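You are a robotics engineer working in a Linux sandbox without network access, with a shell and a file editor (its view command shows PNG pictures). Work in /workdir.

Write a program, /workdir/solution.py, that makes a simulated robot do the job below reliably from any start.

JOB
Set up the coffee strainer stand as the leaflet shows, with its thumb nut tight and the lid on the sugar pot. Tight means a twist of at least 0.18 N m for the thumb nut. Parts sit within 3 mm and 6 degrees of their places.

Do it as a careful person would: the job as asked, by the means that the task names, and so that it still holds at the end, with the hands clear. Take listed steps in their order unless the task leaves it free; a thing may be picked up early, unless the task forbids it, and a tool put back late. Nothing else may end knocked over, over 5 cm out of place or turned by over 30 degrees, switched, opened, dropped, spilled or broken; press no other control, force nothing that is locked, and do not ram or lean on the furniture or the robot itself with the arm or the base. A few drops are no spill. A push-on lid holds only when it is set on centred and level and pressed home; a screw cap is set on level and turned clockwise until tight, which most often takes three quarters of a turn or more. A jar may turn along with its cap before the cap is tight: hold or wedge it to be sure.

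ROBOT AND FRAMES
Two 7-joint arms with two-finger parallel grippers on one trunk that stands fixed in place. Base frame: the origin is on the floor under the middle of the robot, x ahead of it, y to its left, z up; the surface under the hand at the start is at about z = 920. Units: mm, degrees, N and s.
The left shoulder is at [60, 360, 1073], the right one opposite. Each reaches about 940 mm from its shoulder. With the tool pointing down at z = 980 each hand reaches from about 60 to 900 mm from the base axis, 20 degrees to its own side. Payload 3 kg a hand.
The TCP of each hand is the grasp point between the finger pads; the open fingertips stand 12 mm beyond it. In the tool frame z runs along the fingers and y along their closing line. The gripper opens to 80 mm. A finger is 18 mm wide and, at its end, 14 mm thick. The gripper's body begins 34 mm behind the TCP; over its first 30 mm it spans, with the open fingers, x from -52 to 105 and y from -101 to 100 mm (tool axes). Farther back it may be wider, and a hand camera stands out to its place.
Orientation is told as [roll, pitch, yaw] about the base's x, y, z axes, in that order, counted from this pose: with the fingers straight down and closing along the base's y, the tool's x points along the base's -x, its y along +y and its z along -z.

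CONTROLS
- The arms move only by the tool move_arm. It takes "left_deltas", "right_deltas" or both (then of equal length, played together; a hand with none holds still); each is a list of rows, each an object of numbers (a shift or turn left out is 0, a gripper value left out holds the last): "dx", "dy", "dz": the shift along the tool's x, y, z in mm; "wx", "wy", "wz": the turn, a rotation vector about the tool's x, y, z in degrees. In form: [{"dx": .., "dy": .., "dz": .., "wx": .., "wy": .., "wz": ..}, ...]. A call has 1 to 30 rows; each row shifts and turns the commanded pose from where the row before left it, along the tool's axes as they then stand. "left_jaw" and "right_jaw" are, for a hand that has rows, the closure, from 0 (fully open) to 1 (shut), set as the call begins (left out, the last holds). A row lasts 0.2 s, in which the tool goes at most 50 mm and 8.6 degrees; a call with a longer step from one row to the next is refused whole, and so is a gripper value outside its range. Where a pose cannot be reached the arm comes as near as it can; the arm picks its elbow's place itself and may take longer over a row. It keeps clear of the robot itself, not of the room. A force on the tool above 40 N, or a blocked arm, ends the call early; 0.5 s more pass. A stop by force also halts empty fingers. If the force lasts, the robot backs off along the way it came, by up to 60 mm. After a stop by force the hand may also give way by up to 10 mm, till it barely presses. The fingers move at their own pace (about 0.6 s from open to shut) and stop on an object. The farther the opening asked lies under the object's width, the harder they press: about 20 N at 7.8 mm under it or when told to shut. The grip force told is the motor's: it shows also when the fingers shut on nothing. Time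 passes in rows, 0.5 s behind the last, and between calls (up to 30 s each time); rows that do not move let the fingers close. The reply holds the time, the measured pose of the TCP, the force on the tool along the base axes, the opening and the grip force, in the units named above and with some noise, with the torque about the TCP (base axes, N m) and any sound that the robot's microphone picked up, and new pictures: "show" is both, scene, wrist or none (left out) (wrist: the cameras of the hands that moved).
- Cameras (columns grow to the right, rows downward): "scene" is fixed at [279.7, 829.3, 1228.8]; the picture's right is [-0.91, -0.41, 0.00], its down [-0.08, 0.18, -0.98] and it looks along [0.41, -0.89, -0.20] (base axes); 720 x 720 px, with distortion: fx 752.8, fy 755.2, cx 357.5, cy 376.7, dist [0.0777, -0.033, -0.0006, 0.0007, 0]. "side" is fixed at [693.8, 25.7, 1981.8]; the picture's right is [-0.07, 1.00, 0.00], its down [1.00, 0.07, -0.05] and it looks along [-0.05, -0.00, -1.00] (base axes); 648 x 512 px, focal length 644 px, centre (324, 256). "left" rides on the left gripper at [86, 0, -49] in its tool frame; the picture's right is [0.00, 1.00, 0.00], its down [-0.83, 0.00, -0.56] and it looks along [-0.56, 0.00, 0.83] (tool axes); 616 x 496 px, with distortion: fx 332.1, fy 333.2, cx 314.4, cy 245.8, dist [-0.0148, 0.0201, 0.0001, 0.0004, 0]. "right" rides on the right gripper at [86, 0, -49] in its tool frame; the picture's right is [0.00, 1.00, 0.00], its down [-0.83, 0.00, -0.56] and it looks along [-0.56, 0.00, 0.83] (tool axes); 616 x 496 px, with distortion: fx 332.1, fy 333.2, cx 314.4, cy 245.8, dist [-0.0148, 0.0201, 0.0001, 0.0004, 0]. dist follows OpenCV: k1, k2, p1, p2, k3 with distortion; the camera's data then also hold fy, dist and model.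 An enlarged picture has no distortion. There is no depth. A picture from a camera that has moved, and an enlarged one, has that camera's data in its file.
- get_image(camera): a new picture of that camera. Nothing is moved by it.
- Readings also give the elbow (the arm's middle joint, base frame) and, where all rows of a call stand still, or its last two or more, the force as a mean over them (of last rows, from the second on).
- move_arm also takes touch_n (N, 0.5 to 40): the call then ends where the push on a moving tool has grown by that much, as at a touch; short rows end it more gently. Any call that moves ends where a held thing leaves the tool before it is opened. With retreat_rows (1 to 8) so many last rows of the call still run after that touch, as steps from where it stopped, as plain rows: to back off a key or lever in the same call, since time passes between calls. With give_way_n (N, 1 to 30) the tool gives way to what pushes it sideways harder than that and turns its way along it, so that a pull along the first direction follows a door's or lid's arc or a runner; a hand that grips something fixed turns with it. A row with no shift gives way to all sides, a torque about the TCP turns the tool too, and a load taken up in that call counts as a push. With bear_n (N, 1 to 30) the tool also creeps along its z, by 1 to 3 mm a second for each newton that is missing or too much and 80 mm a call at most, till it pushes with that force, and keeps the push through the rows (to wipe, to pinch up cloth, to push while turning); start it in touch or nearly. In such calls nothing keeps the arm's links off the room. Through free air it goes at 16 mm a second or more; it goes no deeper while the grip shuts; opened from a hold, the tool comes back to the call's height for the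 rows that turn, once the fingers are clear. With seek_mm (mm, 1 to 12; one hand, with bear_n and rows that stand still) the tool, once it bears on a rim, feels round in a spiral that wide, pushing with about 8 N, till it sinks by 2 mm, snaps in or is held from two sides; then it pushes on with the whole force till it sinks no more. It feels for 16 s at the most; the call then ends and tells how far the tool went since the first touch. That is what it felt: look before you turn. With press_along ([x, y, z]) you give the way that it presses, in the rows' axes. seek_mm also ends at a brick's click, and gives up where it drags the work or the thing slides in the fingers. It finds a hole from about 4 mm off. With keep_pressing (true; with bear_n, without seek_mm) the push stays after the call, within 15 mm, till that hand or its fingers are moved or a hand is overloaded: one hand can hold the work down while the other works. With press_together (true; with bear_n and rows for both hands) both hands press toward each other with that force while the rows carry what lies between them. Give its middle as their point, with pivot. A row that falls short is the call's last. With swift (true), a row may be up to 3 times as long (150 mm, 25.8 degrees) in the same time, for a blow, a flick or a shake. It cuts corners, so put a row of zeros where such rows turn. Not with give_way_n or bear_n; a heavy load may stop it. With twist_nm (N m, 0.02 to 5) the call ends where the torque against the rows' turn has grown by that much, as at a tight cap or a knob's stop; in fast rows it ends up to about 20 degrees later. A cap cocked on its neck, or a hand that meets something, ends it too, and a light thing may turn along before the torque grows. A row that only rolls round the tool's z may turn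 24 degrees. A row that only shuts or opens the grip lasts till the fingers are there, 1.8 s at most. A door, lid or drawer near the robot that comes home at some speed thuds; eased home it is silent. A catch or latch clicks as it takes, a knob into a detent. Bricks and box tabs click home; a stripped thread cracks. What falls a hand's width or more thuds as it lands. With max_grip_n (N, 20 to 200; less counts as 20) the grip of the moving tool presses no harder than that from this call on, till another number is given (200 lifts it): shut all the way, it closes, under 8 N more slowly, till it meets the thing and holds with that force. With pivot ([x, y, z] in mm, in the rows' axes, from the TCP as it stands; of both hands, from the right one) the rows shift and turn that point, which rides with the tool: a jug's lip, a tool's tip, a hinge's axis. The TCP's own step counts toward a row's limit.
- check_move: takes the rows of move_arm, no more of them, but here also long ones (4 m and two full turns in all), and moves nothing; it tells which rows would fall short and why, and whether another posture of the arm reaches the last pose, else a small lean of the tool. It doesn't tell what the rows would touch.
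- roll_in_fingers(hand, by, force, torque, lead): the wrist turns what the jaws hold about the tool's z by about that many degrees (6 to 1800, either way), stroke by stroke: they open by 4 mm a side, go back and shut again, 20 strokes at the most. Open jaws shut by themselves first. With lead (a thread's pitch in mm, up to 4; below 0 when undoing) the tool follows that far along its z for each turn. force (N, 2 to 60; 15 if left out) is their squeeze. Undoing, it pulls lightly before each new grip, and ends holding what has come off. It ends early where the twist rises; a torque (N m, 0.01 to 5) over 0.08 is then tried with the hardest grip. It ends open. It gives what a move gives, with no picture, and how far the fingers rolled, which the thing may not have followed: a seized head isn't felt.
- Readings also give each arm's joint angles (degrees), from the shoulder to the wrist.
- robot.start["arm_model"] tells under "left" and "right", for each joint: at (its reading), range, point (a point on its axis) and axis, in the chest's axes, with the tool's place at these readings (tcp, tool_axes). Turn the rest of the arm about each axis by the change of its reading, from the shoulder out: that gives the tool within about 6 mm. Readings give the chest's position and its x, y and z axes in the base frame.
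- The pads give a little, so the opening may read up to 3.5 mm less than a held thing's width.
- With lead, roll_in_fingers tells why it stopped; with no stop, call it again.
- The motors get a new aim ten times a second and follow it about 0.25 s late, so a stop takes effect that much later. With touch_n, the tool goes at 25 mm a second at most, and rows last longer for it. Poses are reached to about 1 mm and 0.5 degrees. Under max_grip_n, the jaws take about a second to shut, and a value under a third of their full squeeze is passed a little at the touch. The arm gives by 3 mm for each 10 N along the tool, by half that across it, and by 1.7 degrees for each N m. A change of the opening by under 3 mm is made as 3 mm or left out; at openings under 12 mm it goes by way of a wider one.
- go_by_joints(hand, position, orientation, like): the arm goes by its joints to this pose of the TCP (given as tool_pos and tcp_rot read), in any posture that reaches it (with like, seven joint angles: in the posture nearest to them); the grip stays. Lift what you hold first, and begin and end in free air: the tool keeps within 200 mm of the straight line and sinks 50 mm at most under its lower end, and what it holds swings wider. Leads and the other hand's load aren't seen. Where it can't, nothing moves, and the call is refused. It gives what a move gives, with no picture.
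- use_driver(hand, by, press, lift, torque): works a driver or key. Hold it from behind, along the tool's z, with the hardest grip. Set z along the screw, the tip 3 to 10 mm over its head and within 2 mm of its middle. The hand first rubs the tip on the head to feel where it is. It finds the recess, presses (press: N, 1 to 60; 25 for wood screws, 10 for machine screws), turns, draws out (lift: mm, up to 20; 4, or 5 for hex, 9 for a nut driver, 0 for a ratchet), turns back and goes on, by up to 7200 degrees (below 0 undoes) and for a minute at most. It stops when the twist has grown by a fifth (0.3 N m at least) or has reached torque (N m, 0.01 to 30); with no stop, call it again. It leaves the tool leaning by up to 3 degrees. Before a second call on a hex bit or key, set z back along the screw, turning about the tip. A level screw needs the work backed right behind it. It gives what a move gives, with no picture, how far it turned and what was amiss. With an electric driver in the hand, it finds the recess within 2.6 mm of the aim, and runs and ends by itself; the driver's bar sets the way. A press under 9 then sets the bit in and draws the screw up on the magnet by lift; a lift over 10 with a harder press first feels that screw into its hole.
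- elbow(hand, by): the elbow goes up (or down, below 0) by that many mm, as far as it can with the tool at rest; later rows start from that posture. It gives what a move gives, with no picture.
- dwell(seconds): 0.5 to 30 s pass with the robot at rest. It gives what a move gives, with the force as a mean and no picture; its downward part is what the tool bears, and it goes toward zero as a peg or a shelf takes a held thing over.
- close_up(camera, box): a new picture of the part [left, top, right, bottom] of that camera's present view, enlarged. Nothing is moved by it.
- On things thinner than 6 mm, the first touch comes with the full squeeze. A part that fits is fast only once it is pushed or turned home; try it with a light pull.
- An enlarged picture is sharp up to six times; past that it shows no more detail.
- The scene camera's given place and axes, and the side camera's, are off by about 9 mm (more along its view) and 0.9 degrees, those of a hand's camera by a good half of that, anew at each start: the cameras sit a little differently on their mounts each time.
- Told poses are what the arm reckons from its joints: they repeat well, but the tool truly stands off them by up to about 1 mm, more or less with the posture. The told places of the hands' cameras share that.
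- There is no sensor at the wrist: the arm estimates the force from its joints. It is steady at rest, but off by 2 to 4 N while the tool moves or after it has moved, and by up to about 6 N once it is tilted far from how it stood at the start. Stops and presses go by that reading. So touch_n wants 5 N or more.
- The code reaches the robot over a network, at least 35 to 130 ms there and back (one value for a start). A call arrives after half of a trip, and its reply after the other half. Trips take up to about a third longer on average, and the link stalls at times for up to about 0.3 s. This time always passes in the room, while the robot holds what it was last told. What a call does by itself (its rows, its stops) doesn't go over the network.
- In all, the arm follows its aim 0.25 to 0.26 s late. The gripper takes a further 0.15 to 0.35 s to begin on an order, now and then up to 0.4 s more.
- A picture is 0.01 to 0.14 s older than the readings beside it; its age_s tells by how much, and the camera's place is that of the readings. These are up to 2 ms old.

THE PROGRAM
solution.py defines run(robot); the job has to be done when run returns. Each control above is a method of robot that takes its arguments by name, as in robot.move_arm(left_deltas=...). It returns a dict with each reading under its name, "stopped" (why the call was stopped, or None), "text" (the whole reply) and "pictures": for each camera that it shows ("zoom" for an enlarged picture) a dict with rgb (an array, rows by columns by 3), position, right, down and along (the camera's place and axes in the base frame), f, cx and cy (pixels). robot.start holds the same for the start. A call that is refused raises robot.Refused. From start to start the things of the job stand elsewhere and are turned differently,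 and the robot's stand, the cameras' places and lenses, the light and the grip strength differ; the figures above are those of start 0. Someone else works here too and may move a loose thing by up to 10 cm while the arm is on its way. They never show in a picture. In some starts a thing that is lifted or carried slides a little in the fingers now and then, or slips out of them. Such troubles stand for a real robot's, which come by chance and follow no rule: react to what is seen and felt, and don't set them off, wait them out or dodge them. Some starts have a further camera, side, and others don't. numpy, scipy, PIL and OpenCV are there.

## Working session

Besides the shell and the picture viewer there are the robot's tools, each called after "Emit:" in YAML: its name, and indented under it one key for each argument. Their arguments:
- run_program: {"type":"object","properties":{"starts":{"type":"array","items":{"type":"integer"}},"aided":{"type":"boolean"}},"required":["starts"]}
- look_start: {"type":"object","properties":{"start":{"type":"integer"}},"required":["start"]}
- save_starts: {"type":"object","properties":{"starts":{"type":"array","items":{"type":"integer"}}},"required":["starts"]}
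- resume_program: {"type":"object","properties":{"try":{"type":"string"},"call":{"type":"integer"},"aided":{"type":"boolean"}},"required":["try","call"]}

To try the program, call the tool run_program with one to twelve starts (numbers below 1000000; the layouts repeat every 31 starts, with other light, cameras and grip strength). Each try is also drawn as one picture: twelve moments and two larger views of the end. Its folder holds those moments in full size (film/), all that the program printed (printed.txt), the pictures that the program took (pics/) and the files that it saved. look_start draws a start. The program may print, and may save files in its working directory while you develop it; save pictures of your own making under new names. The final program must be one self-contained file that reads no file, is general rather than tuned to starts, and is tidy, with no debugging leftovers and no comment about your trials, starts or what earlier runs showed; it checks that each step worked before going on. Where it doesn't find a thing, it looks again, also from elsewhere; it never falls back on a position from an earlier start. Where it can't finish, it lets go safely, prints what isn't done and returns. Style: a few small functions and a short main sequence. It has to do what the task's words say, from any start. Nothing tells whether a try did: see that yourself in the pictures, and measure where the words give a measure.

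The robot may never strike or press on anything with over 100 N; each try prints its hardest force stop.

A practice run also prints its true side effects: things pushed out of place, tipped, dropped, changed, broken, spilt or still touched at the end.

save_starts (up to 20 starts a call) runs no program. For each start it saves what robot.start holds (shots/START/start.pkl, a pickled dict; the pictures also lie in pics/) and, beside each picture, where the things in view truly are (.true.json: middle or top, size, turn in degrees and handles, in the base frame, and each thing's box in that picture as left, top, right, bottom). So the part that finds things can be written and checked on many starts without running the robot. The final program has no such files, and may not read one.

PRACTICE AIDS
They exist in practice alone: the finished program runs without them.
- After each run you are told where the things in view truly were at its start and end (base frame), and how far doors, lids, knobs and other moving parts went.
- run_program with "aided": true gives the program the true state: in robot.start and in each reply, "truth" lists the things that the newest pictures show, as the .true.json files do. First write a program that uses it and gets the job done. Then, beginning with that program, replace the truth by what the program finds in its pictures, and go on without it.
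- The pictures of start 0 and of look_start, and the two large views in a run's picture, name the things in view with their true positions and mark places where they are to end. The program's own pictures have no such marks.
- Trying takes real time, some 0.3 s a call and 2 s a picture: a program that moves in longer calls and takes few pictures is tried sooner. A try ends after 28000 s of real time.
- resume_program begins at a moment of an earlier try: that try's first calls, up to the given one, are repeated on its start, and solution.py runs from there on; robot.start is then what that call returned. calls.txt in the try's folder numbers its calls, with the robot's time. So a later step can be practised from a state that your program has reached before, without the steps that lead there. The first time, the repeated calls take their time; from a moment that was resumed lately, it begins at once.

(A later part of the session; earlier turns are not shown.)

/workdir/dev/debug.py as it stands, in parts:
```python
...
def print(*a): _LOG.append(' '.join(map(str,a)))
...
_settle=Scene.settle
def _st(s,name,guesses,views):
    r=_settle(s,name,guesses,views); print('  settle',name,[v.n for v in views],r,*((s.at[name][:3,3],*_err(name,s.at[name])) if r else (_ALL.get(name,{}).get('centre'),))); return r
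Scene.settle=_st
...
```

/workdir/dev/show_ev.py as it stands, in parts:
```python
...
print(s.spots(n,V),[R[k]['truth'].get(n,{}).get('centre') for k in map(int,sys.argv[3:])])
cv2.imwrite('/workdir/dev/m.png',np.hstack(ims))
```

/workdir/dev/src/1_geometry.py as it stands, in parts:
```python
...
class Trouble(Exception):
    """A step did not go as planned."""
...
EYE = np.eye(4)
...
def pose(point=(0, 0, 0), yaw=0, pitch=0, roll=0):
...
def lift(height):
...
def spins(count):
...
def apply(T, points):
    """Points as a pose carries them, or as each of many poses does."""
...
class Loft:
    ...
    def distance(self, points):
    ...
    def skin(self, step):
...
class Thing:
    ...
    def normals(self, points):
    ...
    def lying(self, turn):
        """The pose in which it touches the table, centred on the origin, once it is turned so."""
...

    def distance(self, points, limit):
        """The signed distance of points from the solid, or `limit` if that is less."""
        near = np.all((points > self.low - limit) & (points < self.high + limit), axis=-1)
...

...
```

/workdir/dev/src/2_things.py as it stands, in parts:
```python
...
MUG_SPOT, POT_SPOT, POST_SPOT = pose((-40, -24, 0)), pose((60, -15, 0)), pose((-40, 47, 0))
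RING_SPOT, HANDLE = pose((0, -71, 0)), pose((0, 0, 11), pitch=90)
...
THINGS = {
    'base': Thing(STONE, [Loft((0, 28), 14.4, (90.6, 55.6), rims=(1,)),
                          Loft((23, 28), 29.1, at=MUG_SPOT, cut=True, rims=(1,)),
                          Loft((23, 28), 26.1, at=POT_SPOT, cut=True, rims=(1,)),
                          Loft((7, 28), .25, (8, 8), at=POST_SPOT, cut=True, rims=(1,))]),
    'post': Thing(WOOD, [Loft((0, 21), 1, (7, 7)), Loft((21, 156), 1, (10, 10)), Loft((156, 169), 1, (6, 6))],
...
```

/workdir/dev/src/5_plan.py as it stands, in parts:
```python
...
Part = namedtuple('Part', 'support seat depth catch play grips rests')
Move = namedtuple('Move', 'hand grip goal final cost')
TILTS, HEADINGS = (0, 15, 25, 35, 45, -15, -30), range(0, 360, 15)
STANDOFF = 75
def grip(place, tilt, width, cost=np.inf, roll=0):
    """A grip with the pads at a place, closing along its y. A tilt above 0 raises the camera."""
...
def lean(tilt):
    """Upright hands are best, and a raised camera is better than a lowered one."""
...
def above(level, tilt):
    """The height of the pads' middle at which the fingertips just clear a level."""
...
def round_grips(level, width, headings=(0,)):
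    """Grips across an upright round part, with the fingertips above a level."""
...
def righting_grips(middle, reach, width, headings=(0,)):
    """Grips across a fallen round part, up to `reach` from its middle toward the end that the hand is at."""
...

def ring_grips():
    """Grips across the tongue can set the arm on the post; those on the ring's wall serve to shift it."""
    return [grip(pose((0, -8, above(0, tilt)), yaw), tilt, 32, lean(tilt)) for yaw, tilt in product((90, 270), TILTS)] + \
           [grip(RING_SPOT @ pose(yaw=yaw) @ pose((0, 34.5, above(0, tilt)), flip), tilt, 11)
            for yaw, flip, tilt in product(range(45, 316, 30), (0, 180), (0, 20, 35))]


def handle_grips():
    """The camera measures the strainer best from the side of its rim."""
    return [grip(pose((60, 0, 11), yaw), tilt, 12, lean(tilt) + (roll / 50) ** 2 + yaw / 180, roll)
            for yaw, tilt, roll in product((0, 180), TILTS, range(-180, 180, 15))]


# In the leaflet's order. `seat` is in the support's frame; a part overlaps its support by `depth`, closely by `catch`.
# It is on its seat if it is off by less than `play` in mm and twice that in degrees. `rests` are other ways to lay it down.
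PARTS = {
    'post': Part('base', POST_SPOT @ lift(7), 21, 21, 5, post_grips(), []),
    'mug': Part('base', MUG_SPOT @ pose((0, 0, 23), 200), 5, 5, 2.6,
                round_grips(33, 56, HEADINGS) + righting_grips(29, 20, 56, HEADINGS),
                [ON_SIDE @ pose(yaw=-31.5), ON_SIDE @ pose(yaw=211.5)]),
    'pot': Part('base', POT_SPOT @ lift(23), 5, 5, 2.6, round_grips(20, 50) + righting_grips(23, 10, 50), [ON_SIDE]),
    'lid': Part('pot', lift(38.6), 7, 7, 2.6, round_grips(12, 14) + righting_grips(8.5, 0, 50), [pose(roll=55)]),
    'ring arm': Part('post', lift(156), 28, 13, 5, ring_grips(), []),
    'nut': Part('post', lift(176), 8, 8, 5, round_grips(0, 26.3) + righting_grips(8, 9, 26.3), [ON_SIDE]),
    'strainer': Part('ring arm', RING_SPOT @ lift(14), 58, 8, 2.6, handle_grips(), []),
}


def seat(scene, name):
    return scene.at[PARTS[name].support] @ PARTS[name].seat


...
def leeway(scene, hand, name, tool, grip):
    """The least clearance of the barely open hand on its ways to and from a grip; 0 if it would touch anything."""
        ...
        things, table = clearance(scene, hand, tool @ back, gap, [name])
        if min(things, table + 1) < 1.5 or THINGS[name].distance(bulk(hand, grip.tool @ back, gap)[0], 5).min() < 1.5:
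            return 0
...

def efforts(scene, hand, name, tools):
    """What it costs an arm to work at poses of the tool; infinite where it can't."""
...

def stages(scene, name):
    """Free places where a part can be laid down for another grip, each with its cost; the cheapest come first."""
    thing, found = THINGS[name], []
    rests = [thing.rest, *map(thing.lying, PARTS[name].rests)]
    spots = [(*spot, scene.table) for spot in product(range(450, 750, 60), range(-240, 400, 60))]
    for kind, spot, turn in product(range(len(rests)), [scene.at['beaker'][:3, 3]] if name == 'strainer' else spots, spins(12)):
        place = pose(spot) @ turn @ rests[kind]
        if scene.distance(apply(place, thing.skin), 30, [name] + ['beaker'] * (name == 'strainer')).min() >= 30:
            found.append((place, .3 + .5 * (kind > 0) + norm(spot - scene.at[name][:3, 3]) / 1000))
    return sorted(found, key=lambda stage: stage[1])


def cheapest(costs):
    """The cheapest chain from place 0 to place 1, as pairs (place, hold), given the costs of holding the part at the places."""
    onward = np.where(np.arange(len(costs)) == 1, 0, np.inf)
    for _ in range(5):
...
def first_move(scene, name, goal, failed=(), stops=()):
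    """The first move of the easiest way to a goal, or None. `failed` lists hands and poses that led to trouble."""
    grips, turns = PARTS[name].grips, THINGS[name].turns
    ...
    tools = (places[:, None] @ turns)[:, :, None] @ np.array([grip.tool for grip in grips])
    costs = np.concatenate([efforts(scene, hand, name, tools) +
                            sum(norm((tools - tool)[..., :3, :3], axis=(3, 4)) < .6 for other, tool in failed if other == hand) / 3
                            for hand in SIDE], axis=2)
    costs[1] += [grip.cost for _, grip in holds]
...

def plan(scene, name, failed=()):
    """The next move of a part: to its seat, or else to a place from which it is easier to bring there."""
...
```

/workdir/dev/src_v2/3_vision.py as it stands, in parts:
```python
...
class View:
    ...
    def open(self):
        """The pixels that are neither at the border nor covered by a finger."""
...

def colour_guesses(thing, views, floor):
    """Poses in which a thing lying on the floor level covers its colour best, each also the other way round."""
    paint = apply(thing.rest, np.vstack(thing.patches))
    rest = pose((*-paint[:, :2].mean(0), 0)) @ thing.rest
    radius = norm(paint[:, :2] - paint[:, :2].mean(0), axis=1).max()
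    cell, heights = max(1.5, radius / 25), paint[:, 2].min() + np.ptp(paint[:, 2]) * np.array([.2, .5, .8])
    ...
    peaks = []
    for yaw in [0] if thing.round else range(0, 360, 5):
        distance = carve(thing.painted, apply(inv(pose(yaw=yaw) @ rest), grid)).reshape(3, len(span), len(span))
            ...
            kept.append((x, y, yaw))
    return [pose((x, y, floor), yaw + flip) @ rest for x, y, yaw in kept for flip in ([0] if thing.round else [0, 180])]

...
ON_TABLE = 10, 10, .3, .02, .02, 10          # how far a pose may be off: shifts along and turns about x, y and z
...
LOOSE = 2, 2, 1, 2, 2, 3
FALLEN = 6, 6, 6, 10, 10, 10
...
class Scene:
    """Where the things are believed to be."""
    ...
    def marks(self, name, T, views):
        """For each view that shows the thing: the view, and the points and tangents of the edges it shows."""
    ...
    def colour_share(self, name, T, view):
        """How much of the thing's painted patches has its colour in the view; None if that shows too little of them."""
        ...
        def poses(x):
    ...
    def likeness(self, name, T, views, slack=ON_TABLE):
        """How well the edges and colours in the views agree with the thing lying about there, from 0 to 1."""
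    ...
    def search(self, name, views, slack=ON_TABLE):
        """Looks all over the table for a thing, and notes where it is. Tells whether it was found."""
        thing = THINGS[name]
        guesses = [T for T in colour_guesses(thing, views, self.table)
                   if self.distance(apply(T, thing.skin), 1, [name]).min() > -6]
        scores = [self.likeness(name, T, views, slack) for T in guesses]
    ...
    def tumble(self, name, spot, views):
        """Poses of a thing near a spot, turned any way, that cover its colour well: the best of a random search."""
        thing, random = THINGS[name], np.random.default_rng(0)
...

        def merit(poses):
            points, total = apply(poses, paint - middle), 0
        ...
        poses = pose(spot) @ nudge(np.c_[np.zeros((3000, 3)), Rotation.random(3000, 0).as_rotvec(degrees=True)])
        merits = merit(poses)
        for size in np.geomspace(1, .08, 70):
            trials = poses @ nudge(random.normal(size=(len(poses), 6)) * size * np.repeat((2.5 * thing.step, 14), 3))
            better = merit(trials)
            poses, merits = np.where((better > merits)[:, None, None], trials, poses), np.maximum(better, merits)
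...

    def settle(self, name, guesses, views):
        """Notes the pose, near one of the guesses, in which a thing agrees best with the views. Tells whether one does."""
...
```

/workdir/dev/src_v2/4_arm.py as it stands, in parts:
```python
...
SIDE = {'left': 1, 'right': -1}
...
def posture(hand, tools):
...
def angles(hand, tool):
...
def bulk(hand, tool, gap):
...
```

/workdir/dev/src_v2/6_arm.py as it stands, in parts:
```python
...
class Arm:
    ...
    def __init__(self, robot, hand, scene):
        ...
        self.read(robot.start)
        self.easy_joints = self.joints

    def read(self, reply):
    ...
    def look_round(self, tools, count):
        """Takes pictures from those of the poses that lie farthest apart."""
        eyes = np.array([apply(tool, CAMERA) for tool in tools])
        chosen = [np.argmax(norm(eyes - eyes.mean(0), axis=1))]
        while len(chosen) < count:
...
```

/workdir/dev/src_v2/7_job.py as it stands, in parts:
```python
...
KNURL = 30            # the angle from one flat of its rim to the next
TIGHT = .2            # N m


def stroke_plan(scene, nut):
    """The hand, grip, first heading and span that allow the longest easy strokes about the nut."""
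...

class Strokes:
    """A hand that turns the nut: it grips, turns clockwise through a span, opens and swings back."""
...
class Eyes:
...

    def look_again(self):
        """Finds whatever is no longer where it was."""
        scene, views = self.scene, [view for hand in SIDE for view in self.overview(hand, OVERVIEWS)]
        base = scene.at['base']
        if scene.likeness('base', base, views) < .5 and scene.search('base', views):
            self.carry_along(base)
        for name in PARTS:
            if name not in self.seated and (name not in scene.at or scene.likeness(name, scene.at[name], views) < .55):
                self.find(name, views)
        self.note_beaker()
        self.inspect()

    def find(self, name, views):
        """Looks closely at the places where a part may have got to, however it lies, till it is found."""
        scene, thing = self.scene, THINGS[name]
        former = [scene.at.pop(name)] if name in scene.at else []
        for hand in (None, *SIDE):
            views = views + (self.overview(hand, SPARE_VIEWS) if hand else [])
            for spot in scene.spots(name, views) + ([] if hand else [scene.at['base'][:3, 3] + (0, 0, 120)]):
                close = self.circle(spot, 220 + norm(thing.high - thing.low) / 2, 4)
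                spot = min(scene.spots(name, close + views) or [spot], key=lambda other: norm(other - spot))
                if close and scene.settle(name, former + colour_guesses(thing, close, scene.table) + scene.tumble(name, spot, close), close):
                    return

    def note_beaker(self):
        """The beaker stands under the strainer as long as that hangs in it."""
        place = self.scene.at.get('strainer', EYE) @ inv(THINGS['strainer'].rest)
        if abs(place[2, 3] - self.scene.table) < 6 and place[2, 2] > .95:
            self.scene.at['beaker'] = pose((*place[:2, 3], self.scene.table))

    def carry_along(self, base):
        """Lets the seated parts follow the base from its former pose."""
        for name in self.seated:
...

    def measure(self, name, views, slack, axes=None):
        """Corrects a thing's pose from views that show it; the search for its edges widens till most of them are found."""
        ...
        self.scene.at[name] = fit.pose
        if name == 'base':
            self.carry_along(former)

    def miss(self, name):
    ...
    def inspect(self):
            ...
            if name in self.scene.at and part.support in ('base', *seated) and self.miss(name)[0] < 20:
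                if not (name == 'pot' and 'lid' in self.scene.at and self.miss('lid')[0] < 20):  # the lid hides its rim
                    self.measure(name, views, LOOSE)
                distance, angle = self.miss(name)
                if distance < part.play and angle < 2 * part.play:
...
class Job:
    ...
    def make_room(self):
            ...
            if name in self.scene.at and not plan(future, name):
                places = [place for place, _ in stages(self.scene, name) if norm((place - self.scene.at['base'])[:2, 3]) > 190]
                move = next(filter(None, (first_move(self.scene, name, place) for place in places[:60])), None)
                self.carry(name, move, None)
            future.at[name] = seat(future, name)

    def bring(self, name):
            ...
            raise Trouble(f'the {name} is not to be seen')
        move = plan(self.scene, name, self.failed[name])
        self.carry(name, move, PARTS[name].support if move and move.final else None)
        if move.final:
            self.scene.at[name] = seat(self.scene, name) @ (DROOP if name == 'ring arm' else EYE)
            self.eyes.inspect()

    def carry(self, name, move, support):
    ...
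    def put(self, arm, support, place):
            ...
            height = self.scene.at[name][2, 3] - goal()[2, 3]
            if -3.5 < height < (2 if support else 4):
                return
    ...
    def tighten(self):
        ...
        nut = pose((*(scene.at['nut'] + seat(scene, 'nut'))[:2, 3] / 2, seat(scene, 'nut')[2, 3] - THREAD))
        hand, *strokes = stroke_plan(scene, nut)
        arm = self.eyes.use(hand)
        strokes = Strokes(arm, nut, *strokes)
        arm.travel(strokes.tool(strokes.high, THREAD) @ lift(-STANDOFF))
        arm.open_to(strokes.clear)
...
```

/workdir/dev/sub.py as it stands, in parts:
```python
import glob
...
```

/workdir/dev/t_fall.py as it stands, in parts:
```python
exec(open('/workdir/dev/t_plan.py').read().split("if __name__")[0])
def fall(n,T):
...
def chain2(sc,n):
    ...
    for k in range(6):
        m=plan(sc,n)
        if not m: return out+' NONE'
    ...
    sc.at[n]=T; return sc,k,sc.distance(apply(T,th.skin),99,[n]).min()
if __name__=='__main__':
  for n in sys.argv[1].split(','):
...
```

```bash
cd /workdir; cat > /tmp/e.py <<'E'
from sub import *
between('def handle_grips','# In the leaflet','''def strainer_grips():
    """Grips near the handle's root can seat it, best with the camera over its rim; the others serve to shift it."""
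    return [grip(pose((60, 0, 11), yaw), tilt, 12, lean(tilt) + (roll / 50) ** 2 + yaw / 180, roll)
            for yaw, tilt, roll in product((0, 180), TILTS, range(-180, 180, 15))] + \\
           [grip(pose((x, 0, 11), yaw), tilt, 12, roll=roll)
            for x, yaw, tilt, roll in product((76, 92), (0, 180), range(-45, 46, 15), (-90, -60, -30, 30, 60, 90, 180))] + \\
           [grip(pose((0, 0, 1), yaw), tilt, 68) for yaw, tilt in product(range(0, 360, 15), range(-180, 180, 15)) if 30 <= yaw % 180 <= 150 or yaw % 180 == 0]


''')
between("    'mug': Part(","def seat(",'''    'mug': Part('base', MUG_SPOT @ pose((0, 0, 23), 200), 5, 5, 2.6,
                round_grips(33, 56, HEADINGS) + righting_grips(29, 20, 56, HEADINGS), THINGS['mug'].falls[:2]),
    'pot': Part('base', POT_SPOT @ lift(23), 5, 5, 2.6, round_grips(20, 50) + righting_grips(23, 10, 50), tipped('pot', 90)),
    'lid': Part('pot', lift(38.6), 7, 7, 2.6, round_grips(12, 14) + righting_grips(8.5, 0, 50), tipped('lid', 45, 65, 136.6)),
    'ring arm': Part('post', lift(156), 28, 13, 5, ring_grips(), []),
    'nut': Part('post', lift(176), 8, 8, 5, round_grips(0, 26.3) + righting_grips(8, 9, 26.3), tipped('nut', 30, 52, 90, 105, 180)),
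    'strainer': Part('ring arm', RING_SPOT @ lift(14), 58, 8, 2.6, strainer_grips(), THINGS['strainer'].falls),
}


''')
sub('# In the leaflet\'s order.','''def tipped(name, *angles):
    """A part on the table, tipped by each of the angles. Let go there, it topples to the nearest rest."""
    return [THINGS[name].lying(pose(roll=angle)) for angle in angles]


# In the leaflet's order.''')
between('def stages','def cheapest','''def stages(scene, name):
    """Free places where a part can be laid down for another grip, each with its cost; the cheapest come first."""
    thing, found = THINGS[name], []
    spots = np.array(list(product(range(450, 750, 60), range(-240, 400, 60), [scene.table])))
    costs = .3 + norm(spots - scene.at[name][:3, 3], axis=1) / 1000 + (1 - scene.distance(spots + (0, 0, 15), 130, [name]) / 130)
    for k, turn, rest in product(np.argsort(costs)[:12], spins(12), [thing.rest] * (name != 'strainer') + PARTS[name].rests):
        place = pose(spots[k]) @ turn @ rest
        if scene.distance(apply(place, thing.skin), 30, [name]).min() >= 30:
            found.append((place, costs[k] + .5 * (rest is not thing.rest)))
    if name == 'strainer':
        found += [(scene.at['beaker'] @ turn @ thing.rest, .3) for turn in spins(12)]
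    return sorted(found, key=lambda stage: stage[1])


''')
E
PYTHONPATH=dev python3 /tmp/e.py; (python3 dev/t_fall.py 'post,pot,lid' 0:20 & python3 dev/t_fall.py 'ring arm,nut,strainer' 0:20; wait) 2>&1 | cut -c1-700
```

```text
ring arm bad 2/20 0.5 s each 0/k0/d13: NONE; 17/k0/d36: NONE
post bad 2/20 0.7 s each 4/k0/d9: NONE; 9/k0/d13: NONE
pot bad 2/20 2.7 s each 5/k2/d20: NONE; 14/k2/d13: NONE
lid bad 3/20 7.4 s each 9/k1/d3: NONE; 17/k1/d6: NONE; 19/k1/d13: NONE
nut bad 1/20 14.5 s each 6/k0/d22: NONE
strainer bad 10/20 10.3 s each 0/k0/d1: NONE; 2/k2/d3: NONE; 4/k1/d3: NONE; 5/k2/d8: NONE; 8/k2/d4: NONE; 10/k1/d11: NONE; 11/k2/d7: NONE; 14/k2/d26: NONE; 17/k2/d42: NONE; 18/k0/d3: NONE
```

```bash
cd /workdir; rm -f dev/m.png; cat > dev/p_fall.py <<'E'
exec(open('/workdir/dev/t_fall.py').read().split("if __name__")[0])
def top(sc,n,title,W=240,hw=170):
    im=np.full((W,W,3),255,np.uint8); c=apply(sc.at[n],THINGS[n].skin).mean(0)
    P=[(p,o) for o,T in sc.at.items() for p in apply(T,THINGS[o].skin)]
    for p,o in sorted(P,key=lambda a:a[0][2]):
        u=(W/2-(p[1]-c[1])*W/2/hw,W/2-(p[0]-c[0])*W/2/hw); g=int(np.clip(210-(p[2]-920)*1.3,0,255))
        cv2.circle(im,(int(u[0]),int(u[1])),2 if o!='base' else 5,(0,0,220) if o==n else (g,g,g),-1)
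    cv2.putText(im,'%s %d,%d'%(title,c[0],c[1]),(2,12),0,.4,(200,0,0)); im[0]=0; im[:,0]=0; return im
if __name__=='__main__':
    ims=[]
    for a in sys.argv[1:]:
        n,ss=a.split(':')
        for s in ss.split(','): ims.append(top(case(n,int(s))[0],n,n+s))
    ims+=[ims[0]*0]*(-len(ims)%5)
    cv2.imwrite('/workdir/dev/m.png',np.vstack([np.hstack(ims[i:i+5]) for i in range(0,len(ims),5)]))
E
python3 dev/p_fall.py 'ring arm:0,17' post:4,9 pot:5,14 lid:9,17,19 nut:6 strainer:0,2,4,5,8,10,11,14,17,18
```

```text
Traceback (most recent call last):
  File "/workdir/dev/p_fall.py", line 1, in <module>
    exec(open('/workdir/dev/t_fall.py').read().split("if __name__")[0])
    ~~~~^^^^^^^^^^^^^^^^^^^^^^^^^^^^^^^^^^^^^^^^^^^^^^^^^^^^^^^^^^^^^^^
  File "<string>", line 1
    exec(open('/workdir/dev/t_plan.py').read().split("
                                                     ^
SyntaxError: unterminated string literal (detected at line 1)
```

View /workdir/dev/m.png

```text
The path /workdir/dev/m.png does not exist. Please provide a valid path.
```

```bash
cd /workdir; sed -i '1s/.*/exec(open("\/workdir\/dev\/t_fall.py").read().rsplit("if __name__",1)[0])/' dev/p_fall.py; python3 dev/p_fall.py 'ring arm:0,17' post:4,9 pot:5,14 lid:9,17,19 nut:6 strainer:0,2,4,5,8,10,11,14,17,18
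```

```text
(no output)
```

View /workdir/dev/m.png

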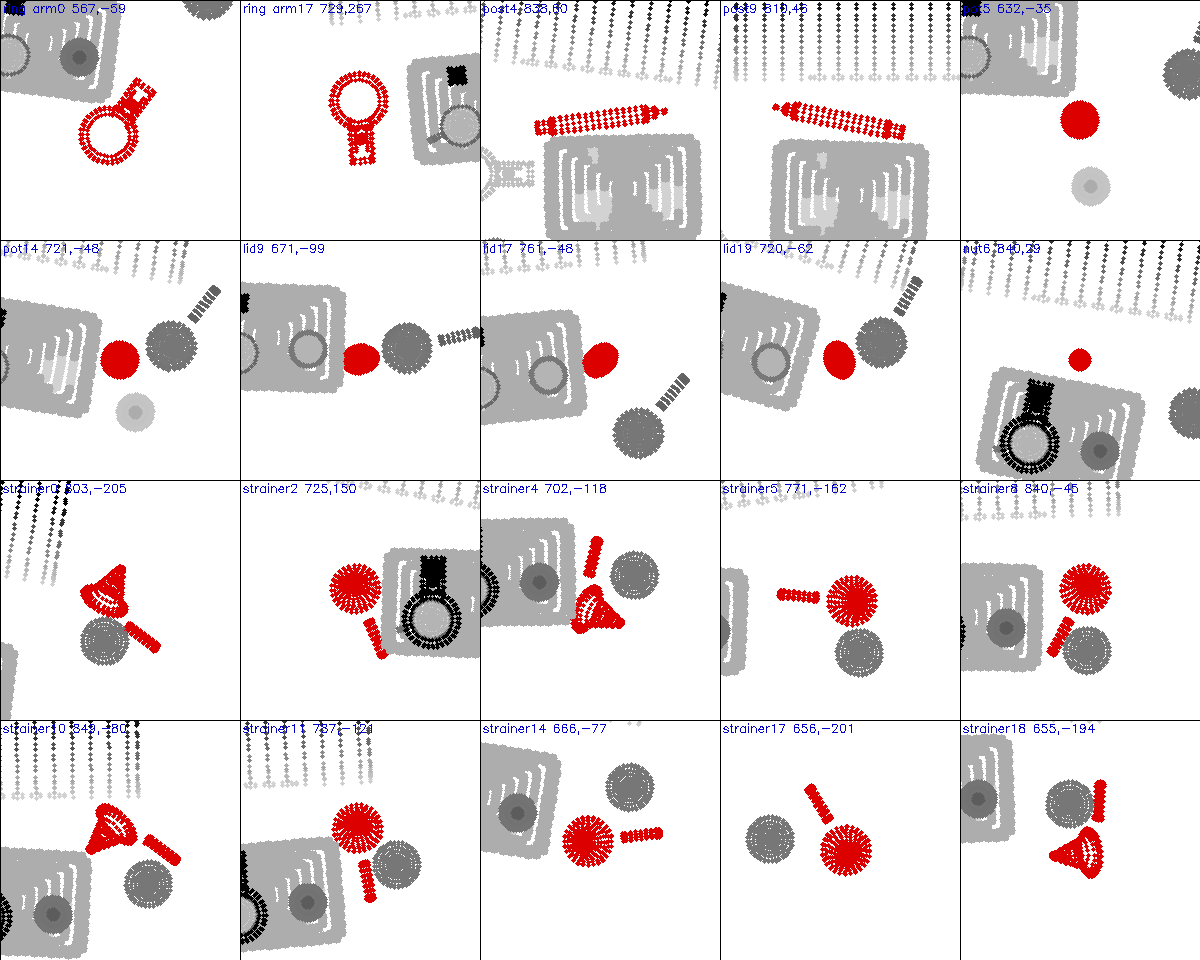

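```bash
cd /workdir; cat > /tmp/a.py <<'E'
exec(open("/workdir/dev/t_fall.py").read().rsplit("if __name__",1)[0])
for n,s in (('ring arm',0),('ring arm',17)):
    sc,k,d=case(n,s); th=THINGS[n]
    for nm,P in (('take',sc.at[n]),('seat',seat(sc,n))):
        c=Counter()
        for t in th.turns:
          for i,g in enumerate(PARTS[n].grips):
            if nm=='seat' and g.cost==np.inf: continue
            tool=P@t@g.tool
            if tool[2,2]>0: continue
            for h in SIDE:
                if efforts(sc,h,n,tool)==np.inf: c['reach']+=1; continue
                c['ok' if leeway(sc,h,n,tool,g) else 'room', 'tongue' if g.width>20 else 'wall']+=1
        print(n,s,nm,dict(c))
    print(chain2(sc,n), sc.at[n][:3,3])
g=PARTS['ring arm'].grips
print([(round(THINGS['ring arm'].distance(bulk('left',x.tool,x.width+6)[0],5).min(),1)) for x in g[14:26]])
E
python3 /tmp/a.py
```

```text
ring arm 0 take {('room', 'tongue'): 21, 'reach': 29, ('room', 'wall'): 98}
ring arm 0 seat {('ok', 'tongue'): 8, 'reach': 16, ('room', 'tongue'): 4}
 NONE [602.26 -85.62 920.  ]
ring arm 17 take {('room', 'tongue'): 9, 'reach': 105, ('room', 'wall'): 34}
ring arm 17 seat {'reach': 21, ('ok', 'tongue'): 4, ('room', 'tongue'): 3}
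 NONE [685.94 264.43 920.  ]
[np.float64(1.3), np.float64(0.5), np.float64(0.2), np.float64(1.3), np.float64(0.5), np.float64(0.2), np.float64(1.3), np.float64(0.5), np.float64(0.2), np.float64(1.3), np.float64(0.5), np.float64(0.2)]
```

```bash
cd /workdir; cat > /tmp/e.py <<'E'
from sub import *
between('def ring_grips','def tipped','''def ring_grips():
    """Grips across the ring arm's tongue."""
    return [grip(pose((0, -8, above(0, tilt)), yaw), tilt, 32, lean(tilt)) for yaw, tilt in product((90, 270), TILTS)]


def handle_grips():
    """The camera measures the strainer best from the side of its rim."""
    return [grip(pose((60, 0, 11), yaw), tilt, 12, lean(tilt) + (roll / 50) ** 2 + yaw / 180, roll)
            for yaw, tilt, roll in product((0, 180), TILTS, range(-180, 180, 15))]


def any_grips(scene, name):
    """Grips across any two opposite faces of a part as it lies, with the fingertips above the table."""
    thing, T, depths, grips = THINGS[name], scene.at[name], np.arange(1, 70, .5), []
    for point, normal in zip(thing.skin, thing.normals(thing.skin)):
        x, y, z = T[:3, :3] @ normal
        inside = thing.distance(point - depths[:, None] * normal, 1) < 0
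        for width in depths[1:][inside[:-1] & ~inside[1:]] if abs(z) < .5 else []:
            middle = apply(T, point - width / 2 * normal)
            place = pose(middle, np.degrees(np.arctan2(-x, y)), roll=np.degrees(np.arcsin(z)))
            if width > 5 and thing.normals(np.array([point - width * normal]))[0] @ normal < -.93:
                rises = [max(0, above(scene.table, tilt) + abs(z) * (width / 2 + 17) - middle[2]) for tilt in TILTS]
                grips += [grip(inv(T) @ lift(rise) @ place, tilt, width + 1.5, lean(tilt) + norm(point - thing.skin.mean(0)) / 50)
                          for tilt, rise in zip(TILTS, rises) if rise < 6]
    return sorted(grips, key=lambda grip: grip.cost)


''')
sub('strainer_grips(), THINGS[\'strainer\'].falls)','handle_grips(), THINGS[\'strainer\'].falls)')
sub('tipped(\'pot\', 90)','THINGS[\'pot\'].falls')
between('def stages','def cheapest','''def free_spots(scene, name):
    """Spots on the table, each with a cost that grows with the way there and with what stands near; the cheapest come first."""
    spots = np.array(list(product(range(450, 750, 60), range(-240, 400, 60), [scene.table])))
    costs = 1.3 + norm(spots - scene.at[name][:3, 3], axis=1) / 1000 - scene.distance(spots + (0, 0, 15), 130, [name]) / 130
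    return [(spots[k], costs[k]) for k in np.argsort(costs)[:12]]


def stages(scene, name):
    """Free places where a part can be laid down for another grip, each with its cost."""
    thing, rests = THINGS[name], [THINGS[name].rest] * (name != 'strainer') + PARTS[name].rests
    places = [(pose(spot) @ turn @ rest, cost + .5 * (rest is not thing.rest))
              for (spot, cost), turn, rest in product(free_spots(scene, name), spins(12), rests)]
    free = [(place, cost) for place, cost in places if scene.distance(apply(place, thing.skin), 30, [name]).min() >= 30]
    return free + [(scene.at['beaker'] @ turn @ thing.rest, .3) for turn in spins(12) if name == 'strainer']


''')
between('def plan(scene','','''def way_out(scene, name, failed=()):
    """A move that takes a part into the open as it lies, by any grip; or None."""
    T = scene.at[name]
    goals = [pose(spot) @ THINGS[name].lying(pose(-T[:3, 3]) @ T) for spot, _ in free_spots(scene, name)]
    for grip, hand in product(any_grips(scene, name), SIDE):
        def works(place):
            return efforts(scene, hand, name, place @ grip.tool) < np.inf and leeway(scene, hand, name, place @ grip.tool, grip)

        if not setbacks(failed, hand, T @ grip.tool) and works(T):
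            if (goal := next(filter(works, goals), None)) is not None:
                return Move(hand, grip, goal, False, grip.cost)


def plan(scene, name, failed=()):
    """The next move of a part: to its seat, or else to a place from which it is easier to bring there."""
    move = first_move(scene, name, seat(scene, name), failed)
    return move if move and move.cost < 5 else first_move(scene, name, seat(scene, name), failed, stages(scene, name))
''')
sub('''    costs = np.concatenate([efforts(scene, hand, name, tools) +
                            sum(norm((tools - tool)[..., :3, :3], axis=(3, 4)) < .6 for other, tool in failed if other == hand) / 3
                            for hand in SIDE], axis=2)''','''    costs = np.concatenate([efforts(scene, hand, name, tools) + setbacks(failed, hand, tools) / 3 for hand in SIDE], axis=2)''')
sub('''def free_spots''','''def setbacks(failed, hand, tools):
    """How often a hand has had trouble when turned about as in these poses; `failed` lists hands and poses."""
    return sum(norm((tools - tool)[..., :3, :3], axis=(-2, -1)) < .6 for other, tool in failed if other == hand)


def free_spots''')
sub('''to a goal, or None. `failed` lists hands and poses that led to trouble."""''','''to a goal, or None."""''')
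sub('''bulk(hand, grip.tool @ back, gap)[0], 5).min() < 1.5:''','''bulk(hand, grip.tool @ back, gap)[0], 5).min() < 1.2:''')
E
PYTHONPATH=dev python3 /tmp/e.py; sed -i 's/^        m=plan(sc,n)$/        m=plan(sc,n)\n        if not m: m=way_out(sc,n); out+=" OUT"/' dev/t_fall.py;  (python3 dev/t_fall.py 'post,pot,lid' 0:20 & python3 dev/t_fall.py 'ring arm,strainer' 0:20; wait) 2>&1 | cut -c1-700
```

```text
ring arm bad 0/20 0.4 s each 
post bad 2/20 1.4 s each 4/k0/d9: OUT NONE; 9/k0/d13: OUT NONE
pot bad 0/20 4.3 s each 
strainer bad 9/20 8.8 s each 2/k2/d3: OUT NONE; 4/k1/d3: OUT NONE; 5/k2/d8: OUT l>170 OUT l>170 OUT l>170 OUT l>170 OUT l>170 OUT l>170 LOOP; 8/k2/d4: OUT NONE; 10/k1/d11: OUT NONE; 11/k2/d7: OUT NONE; 14/k2/d26: OUT l>170 OUT r>170 OUT r>170 OUT r>170 OUT r>170 OUT r>170 LOOP; 17/k2/d42: OUT r>170 OUT r>170 OUT r>170 OUT r>170 OUT r>170 OUT r>170 LOOP; 18/k0/d3: OUT NONE
lid bad 1/20 8.3 s each 17/k1/d6: OUT NONE
```

```bash
cd /workdir; cat > /tmp/e.py <<'E'
from sub import *
sub('''def colour_guesses(thing, views, floor):
    """Poses in which a thing lying on the floor level covers its colour best, each also the other way round."""
    paint = apply(thing.rest, np.vstack(thing.patches))
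    rest = pose((*-paint[:, :2].mean(0), 0)) @ thing.rest
''','''def colour_guesses(thing, rest, views, floor):
    """Poses in which a thing that rests so on the floor level covers its colour best, each also the other way round."""
    paint, symmetric = apply(rest, np.vstack(thing.patches)), thing.round and abs(rest[2, 2]) > .99
    rest = pose((*-paint[:, :2].mean(0), 0)) @ rest
''')
sub('for yaw in [0] if thing.round else range(0, 360, 5):','for yaw in [0] if symmetric else range(0, 360, 5):')
sub('for flip in ([0] if thing.round else [0, 180])]','for flip in ([0] if symmetric else [0, 180])]')
sub('colour_guesses(thing, views, self.table)\n','colour_guesses(thing, thing.rest, views, self.table)\n')
between('    def settle(self','','''    def merit(self, name, T, views, slack):
        """How well the views bear out a pose near T, and that pose. Of two that fit, the one with more edges is the likelier."""
        thing = THINGS[name]
        fit = self.fit(name, self.fit(name, T, views, slack, 2 * thing.step).pose, views, slack, thing.step)
        colours = [share for share in (self.colour_share(name, fit.pose, view) for view in views) if share is not None]
        points = apply(fit.pose, thing.skin)
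        afloat = min(points[:, 2].min() - self.table, self.distance(points, 20, [name]).min())
        score = fit.share * np.mean(colours or 0) - max(0, abs(afloat) - 1.5) / 15
        edges = sum(len(points) for _, points, _ in self.marks(name, fit.pose, views))
        return score * edges ** .25 if score > .4 else 0, fit.pose

    def settle(self, name, spot, views, former=()):
        """Notes how a thing lies near a spot: at rest on the table if it may, or else any way. Tells whether it is there."""
        thing = THINGS[name]
        resting = [T for rest in (thing.rest, *thing.falls) for T in colour_guesses(thing, rest, views, self.table)
                   if thing.distance(apply(inv(T), spot[None]), 30)[0] < 30]
        found = [(*self.merit(name, T, views, slack), slack) for slack, guesses in
                 ((ON_TABLE, resting), (FALLEN, [*former, *self.tumble(name, spot, views)])) for T in guesses]
        merit, T, slack = max(found, key=lambda item: item[0] * (1.1 if item[2] is ON_TABLE else 1))
        if merit:
            self.at[name] = self.fit(name, T, views, slack, 2).pose
        return merit > 0
''')
sub('''        """Poses of a thing near a spot, turned any way, that cover its colour well: the best of a random search."""''','''        """Poses of a thing near a spot, turned any way, that cover its colour well: the best of a random search."""''')
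sub('''        def merit(poses):''','''        def cover(poses):''')
sub('''        merits = merit(poses)
''','''        merits = cover(poses)
''')
sub('better = merit(trials)','better = cover(trials)')
sub('''    def distance(self, points, limit):
        """The signed distance''','''    def upright(self, T):
        """Whether the pose has it the way up that it is laid out."""
        return ((T @ self.turns)[:, 2, :3] @ self.rest[2, :3]).max() > .99

    def distance(self, points, limit):
        """The signed distance''')
between('    def look_again(self)','    def note_beaker','''    def look_again(self):
        """Finds whatever has fallen over or is no longer where it was."""
        scene, views = self.scene, [view for hand in SIDE for view in self.overview(hand, OVERVIEWS)]
        if scene.likeness('base', scene.at['base'], views) < .5 and scene.search('base', views):
            for name in self.seated:
                scene.at[name] = seat(scene, name)
        for name in PARTS:
            T = scene.at.get(name)
            if name not in self.seated and (T is None or not THINGS[name].upright(T) or scene.likeness(name, T, views) < .55):
                self.find(name, views)
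        self.note_beaker()
        self.inspect()

    def find(self, name, views):
        """Looks closely at the places where a part may have got to, till it is found."""
        scene = self.scene
        former = [scene.at.pop(name)] if name in scene.at else []
        for hand in (None, *SIDE):
            views = views + (self.overview(hand, SPARE_VIEWS) if hand else [])
            spots = scene.spots(name, views) + ([] if hand else [scene.at['base'][:3, 3] + (0, 0, 120)])
            if any(self.examine(name, spot, views, former) for spot in spots):
                return

    def examine(self, name, spot, views=(), former=()):
        """Looks at a spot from several sides, and notes how a part lies there. Tells whether it does."""
        close = self.circle(spot, 220 + norm(THINGS[name].high - THINGS[name].low) / 2, 4)
        self.scene.at.pop(name, None)
        if close:
            spot = min(self.scene.spots(name, [*close, *views]) or [spot], key=lambda other: norm(other - spot))
            return self.scene.settle(name, spot, close, former)

''')
between('    def carry_along','    def measure(self, name, views','''    def carry_along(self, support, former):
        """Lets the parts that are seated on a thing follow it from its former pose."""
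        for name in self.seated:
            if PARTS[name].support == support:
                before = self.scene.at[name]
                self.scene.at[name] = pose((seat(self.scene, name) - former @ PARTS[name].seat)[:3, 3]) @ before
                self.carry_along(name, before)

''')
sub('''        if name == 'base':
            self.carry_along(former)
''','''        self.carry_along(name, former)
''')
sub('''                if not (name == 'pot' and 'lid' in self.scene.at and self.miss('lid')[0] < 20):  # the lid hides its rim
                    self.measure(name, views, LOOSE)
''','''                if name == 'pot' and name in self.seated and 'lid' in self.scene.at and self.miss('lid')[0] < 20:
                    self.scene.at[name] = seat(self.scene, name)  # the lid hides its rim, and vouches for its place
                else:
                    self.measure(name, views, LOOSE)
''')
sub('''        move = plan(self.scene, name, self.failed[name])
        self.carry(name, move, PARTS[name].support if move and move.final else None)
        if move.final:
            self.scene.at[name] = seat(self.scene, name) @ (DROOP if name == 'ring arm' else EYE)
            self.eyes.inspect()
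''','''        move = plan(self.scene, name, self.failed[name]) or way_out(self.scene, name, self.failed[name])
        self.carry(name, move, PARTS[name].support if move and move.final else None)
        if move.final:
            self.scene.at[name] = seat(self.scene, name) @ (DROOP if name == 'ring arm' else EYE)
            self.eyes.inspect()
        elif not THINGS[name].upright(move.goal):
            self.eyes.examine(name, apply(move.goal, np.vstack(THINGS[name].patches).mean(0)))
''')
sub('''            if -3.5 < height < (2 if support else 4):''','''            if -3.5 < height < (2 if support else 6):''')
sub('''        chosen = [np.argmax(norm(eyes - eyes.mean(0), axis=1))]''','''        chosen = [np.argmax(norm(eyes - self.random.choice(eyes), axis=1))]''')
sub('''        self.easy_joints = self.joints
''','''        self.easy_joints, self.random = self.joints, np.random.default_rng(0)
''')
sub('''"""Takes pictures from those of the poses that lie farthest apart."""''','''"""Takes pictures from some of the poses that lie far apart, not the same ones each time."""''')
between('def stroke_plan','class Strokes','''def stroke_plan(scene, nut, failed):
    """The hand, grip, first heading and span that allow the longest easy strokes about the nut."""
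    plans = []
    for hand, grip in product(SIDE, round_grips(1, 26.3)):
        tools = nut @ spins(len(HEADINGS)) @ grip.tool
        strains = posture(hand, tools)[0]
        free = np.array([strain < .95 and leeway(scene, hand, 'nut', tool, grip) > 0 for strain, tool in zip(strains, tools)])
        entries = efforts(scene, hand, 'nut', lift(THREAD) @ tools) + setbacks(failed, hand, tools)
        for first, count in product(range(len(tools)), range(3, 14, 2)):
            span = np.arange(first, first + count) % len(tools)
            if free[span].all() and entries[span[-1]] < np.inf:
                cost = 6 / (count - 1) + grip.cost + strains[span].max() ** 2 + entries[span[-1]] / 2
                plans.append((cost, hand, grip, HEADINGS[first], HEADINGS.step * (count - 1)))
    if not plans:
        raise Trouble('no hand can turn the nut')
    return min(plans, key=lambda plan: plan[0])[1:]


''')
sub('''        hand, *strokes = stroke_plan(scene, nut)
        arm = self.eyes.use(hand)
        strokes = Strokes(arm, nut, *strokes)
''','''        hand, *strokes = stroke_plan(scene, nut, self.failed['nut'])
        arm = self.eyes.use(hand)
        strokes = Strokes(arm, nut, *strokes)
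        self.failed['nut'].append((hand, strokes.tool(strokes.high)))
''')
E
PYTHONPATH=dev python3 /tmp/e.py; cat > /tmp/a.py <<'E'
exec(open('/workdir/dev/t_plan.py').read().rsplit("if __name__",1)[0])
out=[]
for i in range(31):
    sc=Scene(); sc.at.update(layout(i))
    for n in list(PARTS)[:-1]: sc.at[n]=seat(sc,n)
    try:
        h,g,lo,sp=stroke_plan(sc,seat(sc,'nut')@lift(-6),[]); out.append('%d:%s%d/%d'%(i,h[0],np.degrees(np.arccos(-g.tool[2,2]))*np.sign(g.tool[0,2]+1e-9),sp))
    except Trouble: out.append('%d:NONE'%i)
print(' '.join(out))
E
python3 /tmp/a.py & python3 dev/t_plan.py | cut -c1-150; wait; cat dev/t_settle.py
```

```text
0:l15/120 1:l-34/60 2:l-34/60 3:l15/120 4:l-45/60 5:l-34/60 6:l-45/60 7:l-34/60 8:l-45/30 9:l15/90 10:l-34/60 11:l15/90 12:l-34/30 13:l15/90 14:l15/90 15:l-34/60 16:l15/90 17:l-34/60 18:l-24/60 19:l-34/60 20:l15/90 21:l15/120 22:l15/90 23:l15/90 24:l15/90 25:l-34/60 26:l15/90 27:l15/90 28:l-34/30 29:l15/90 30:l-34/60
 0 |po STAGE r180/0 l-97/-50 |mu l-137/15 |po r38/0 |li r113/0 |ri r173/35 |nu l-172/15 |st r83/0/-15 4s
 1 |po l-90/-50 |mu l-10/0 |po l-165/15 |li r165/15 |ri l-180/25 |nu l-180/25 |st r90/0/-15 2s
 2 |po l-92/-60 |mu l-132/15 |po r43/0 |li r163/15 |ri l-182/25 |nu l-182/25 |st r-77/43/21 1s
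 3 |po l-93/-60 |mu l-13/0 |po l-93/0 |li r162/15 |ri l-183/15 |nu l-168/15 |st r87/0/-15 2s
 4 |po l-89/-60 |mu l-129/15 |po r181/15 |li r181/15 |ri l-179/35 |nu l-179/25 |st r-62/38/39 1s
 5 |po l-92/-60 |mu l-132/15 |po l-152/15 |li l-182/15 |ri l-182/25 |nu l-167/35 |st r88/0/-30 1s
 6 |po r-11/-50 |mu l-141/15 |po r184/15 |li r184/15 |ri l-191/25 |nu l-176/25 |st r79/0/-30 1s
 7 |po l-83/-50 |mu l-123/15 |po r52/0 |li r172/15 |ri l-173/35 |nu l-188/25 |st r-64/30/35 1s
 8 |po l-1/-50 |mu l-131/25 |po l-166/25 |li r194/35 |ri l-181/35 |nu l-181/35 |st r-64/38/39 1s
 9 |po STAGE l0/0 l-92/-50 |mu r63/-15 |po r43/0 |li r163/15 |ri l-2/-15 |nu l-182/25 |st r88/0/-15 4s
10 |po l-93/-60 |mu l-133/15 |po l-168/15 |li l-183/15 |ri l-183/25 |nu l-183/25 |st r-66/38/39 1s
11 |po l-85/-60 |mu l-5/0 |po l-160/15 |li r170/15 |ri r185/35 |nu l-175/25 |st r-70/43/21 2s
12 |po r6/-50 |mu l-4/-15 |po r186/15 |li r186/25 |ri l-174/35 |nu l-189/35 |st r-65/30/35 1s
13 |po STAGE r90/0 l-97/-50 |mu l-137/15 |po r38/0 |li r113/0 |ri l-187/25 |nu l-187/25 |st r83/0/-15 3s
14 |po STAGE l-120/0 l-99/-60 |mu l-139/15 |po r186/15 |li l-174/15 |ri l-9/-15 |nu l-174/25 |st r81/0/-30 3s
15 |po STAGE r180/0 l-93/-50 |mu l-133/15 |po r192/15 |li l-183/15 |ri l-183/25 |nu l-183/25 |st r-66/38/39 3s
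16 |po r90/-50 |mu l-10/0 |po l-150/15 |li r0/0 |ri l-180/15 |nu NONE |st r90/0/-15 16s
17 |po l-85/-60 |mu l-5/0 |po l-160/15 |li r185/25 |ri l-175/15 |nu l-175/25 |st r-66/30/35 1s
18 |po r92/-60 |mu l-128/15 |po r47/0 |li r167/15 |ri l-178/25 |nu l-178/25 |st r-69/30/35 2s
19 |po r74/-50 |mu l-146/15 |po l-166/15 |li r194/15 |ri l-196/15 |nu l-181/25 |st r267/7/61 2s
20 |po l-95/-60 |mu l-135/15 |po r190/15 |li l-170/15 |ri l-185/15 |nu l-170/25 |st r85/0/-30 2s
21 |po l-94/-60 |mu l-14/0 |po r41/0 |li l-169/15 |ri l-184/15 |nu l-184/15 |st r86/0/-15 2s
22 |po l-91/-60 |mu l-131/15 |po l-151/15 |li r179/15 |ri l-1/-15 |nu l-181/25 |st r89/0/-15 1s
23 |po l-83/-60 |mu l-123/15 |po r52/0 |li r172/15 |ri l-173/25 |nu l-188/25 |st r-64/30/35 1s
24 |po l-91/-60 |mu l-131/15 |po r44/0 |li r-1/0 |ri l-181/25 |nu l-181/25 |st r89/0/-15 1s
25 |po l-77/-60 |mu l-192/0 |po r178/15 |li r178/15 |ri STAGE l-120/15 l-167/25 |nu l-182/25 |st r103/0/-30 2s
26 |po l-89/-60 |mu l-129/15 |po r46/0 |li r166/15 |ri l1/-15 |nu l-179/25 |st r-70/30/35 1s
27 |po l-87/-60 |mu l-127/15 |po r48/0 |li r168/15 |ri l-177/25 |nu l-177/25 |st r-72/43/21 2s
28 |po STAGE l-120/0 l-7/-45 |mu l-137/15 |po l-157/35 |li l-187/15 |ri l-187/35 |nu l-187/35 |st r94/-11/-46 2s
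29 |po l-89/-60 |mu l-129/15 |po r46/0 |li r1/0 |ri l-179/15 |nu l-179/25 |st r91/0/-15 1s
30 |po l-84/-60 |mu l-124/15 |po r186/15 |li r186/15 |ri l-174/35 |nu l-189/35 |st r-65/30/35 1s
exec(open('/workdir/dev/t_chain.py').read().split("if __name__")[0])
import re
for d in sorted(sum((glob.glob('runs/'+p+'*') for p in sys.argv[1].split(',')),[])):
    if not os.path.exists(d+'/log.txt'): continue
    L=re.findall(r'settle ([a-z ]+) \[([\d, ]+)\] (\w+)',open(d+'/log.txt').read())[:int(sys.argv[2]) if len(sys.argv)>2 else 4]
    if L: R=load_rec(d[5:])
    for n,ks,ok in L:
        ks=eval('[%s]'%ks); V=[rview(R[k])[0] for k in ks]; s=rview(R[ks[0]])[1]; s.at.pop(n,None)
        t=[R[k]['truth'][n] for k in ks if n in R[k]['truth']]
        if not t: print(d[5:],n,ks[0],'not in view'); continue
        t=t[0]; t0=time.time(); sp=s.spots(n,V)
        if not sp: print(d[5:],n,ks[0],'no spot'); continue
        p=min(sp,key=lambda p:norm(p-t['centre']))
        r=s.settle(n,colour_guesses(THINGS[n],V,920)+s.tumble(n,p,V),V)
        print(d[5:],n,ks[0],ok,'spot',round(norm(p-t['centre'])),r,*((np.round(apply(s.at[n],np.array(MID[n],float))-t['centre'],1),round(np.degrees(np.arccos(s.at[n][2,2])))) if r else ()),t['tilt'],'%.0fs'%(time.time()-t0),flush=True)
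```

```bash
cd /workdir; cat > /tmp/e.py <<'E'
from sub import *
sub('''        entries = efforts(scene, hand, 'nut', lift(THREAD) @ tools) + setbacks(failed, hand, tools)
''','''        entries = posture(hand, tools @ lift(-ENTRY))[0] < 1.1
''')
sub('''            if free[span].all() and entries[span[-1]] < np.inf:
                cost = 6 / (count - 1) + grip.cost + strains[span].max() ** 2 + entries[span[-1]] / 2
''','''            if free[span].all() and entries[span[-1]]:
                cost = 6 / (count - 1) + grip.cost + strains[span].max() ** 2 + setbacks(failed, hand, tools[span[-1]]) / 2
''')
sub('''TIGHT = .2            # N m
''','''TIGHT = .2            # N m
ENTRY = 40            # how far off the hand stops before it goes in
''')
sub('arm.travel(strokes.tool(strokes.high, THREAD) @ lift(-STANDOFF))','arm.travel(strokes.tool(strokes.high) @ lift(-ENTRY))')
E
PYTHONPATH=dev python3 /tmp/e.py; python3 /tmp/a.py; cat > /tmp/b.py <<'E'
exec(open("/workdir/dev/t_fall.py").read().rsplit("if __name__",1)[0])
sc=Scene(); sc.at.update(layout(16)); print(sc.at['nut'][:3,3],sc.at['base'][:3,3])
for n in list(PARTS)[:5]: sc.at[n]=seat(sc,n)
print(chain2(sc,'nut'))
E
python3 /tmp/b.py;  grep -h '  strokes' runs/03[07]*/log.txt | uniq | tr -s ' ' | tr '\n' ';'
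```

```text
0:l0/180 1:l-34/60 2:l-34/60 3:l0/180 4:l-34/60 5:l-24/60 6:l-15/60 7:l15/120 8:l-45/60 9:l15/120 10:l-34/60 11:l15/120 12:l-34/60 13:l15/120 14:l15/120 15:l-24/60 16:l0/180 17:l-34/60 18:l-15/60 19:l-34/60 20:l0/180 21:l0/180 22:l15/120 23:l15/120 24:l-15/90 25:l-34/60 26:l15/120 27:l15/120 28:l-34/30 29:l0/180 30:l-34/60
[793. 105. 920.] [684.  32. 920.]
 OUT NONE
 strokes left [-360. -15. 0.] (270, 120); strokes left [-360. -15. 0.] (285, 120); strokes left [-360. -15. 0.] (300, 90); strokes left [-360. -15. 0.] (285, 120); strokes left [-360. -15. 0.] (285, 90); strokes left [ 0. 25. 0.] (165, 30); strokes left [-360. -15. 0.] (270, 120); strokes left [ 0. 35. 0.] (165, 60); strokes left [-360. -15. 0.] (270, 120); strokes left [0. 0. 0.] (150, 180); strokes left [0. 0. 0.] (165, 180); strokes left [ 0. 45. 0.] (165, 60); strokes left [0. 0. 0.] (165, 180); strokes left [ 0. 35. 0.] (165, 60);
```

```bash
cd /workdir; cat > /tmp/e.py <<'E'
from sub import *
sub('''                places = [place for place, _ in stages(self.scene, name) if norm((place - self.scene.at['base'])[:2, 3]) > 190]
                move = next(filter(None, (first_move(self.scene, name, place) for place in places[:60])), None)
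                self.carry(name, move, None)
''','''                moves = (first_move(self.scene, name, place) for place, _ in stages(self.scene, name)
                         if THINGS[name].upright(place) and norm((place - self.scene.at['base'])[:2, 3]) > 190)
                self.carry(name, next(filter(None, moves), None), None)
''')
E
PYTHONPATH=dev python3 /tmp/e.py
sed -i 's/r=s.settle(n,colour_guesses(THINGS\[n\],V,920)+s.tumble(n,p,V),V)/r=s.settle(n,p,V)/' dev/t_settle.py
sed -i 's/^def _st(s,name,guesses,views):/def _st(s,name,spot,views,former=()):/; s/r=_settle(s,name,guesses,views); /r=_settle(s,name,spot,views,former); /' dev/debug.py
(python3 dev/t_settle.py 037,031 7 > /tmp/s1 2>&1 & python3 dev/t_settle.py 025,030 4 > /tmp/s2 2>&1; wait); cat /tmp/s1 /tmp/s2 | grep -v 'not in view'| cut -c1-120
```

```text
Still running in the background as job /tmp/bash_jobs.1000/151dc682c127 (pid 7370).
```

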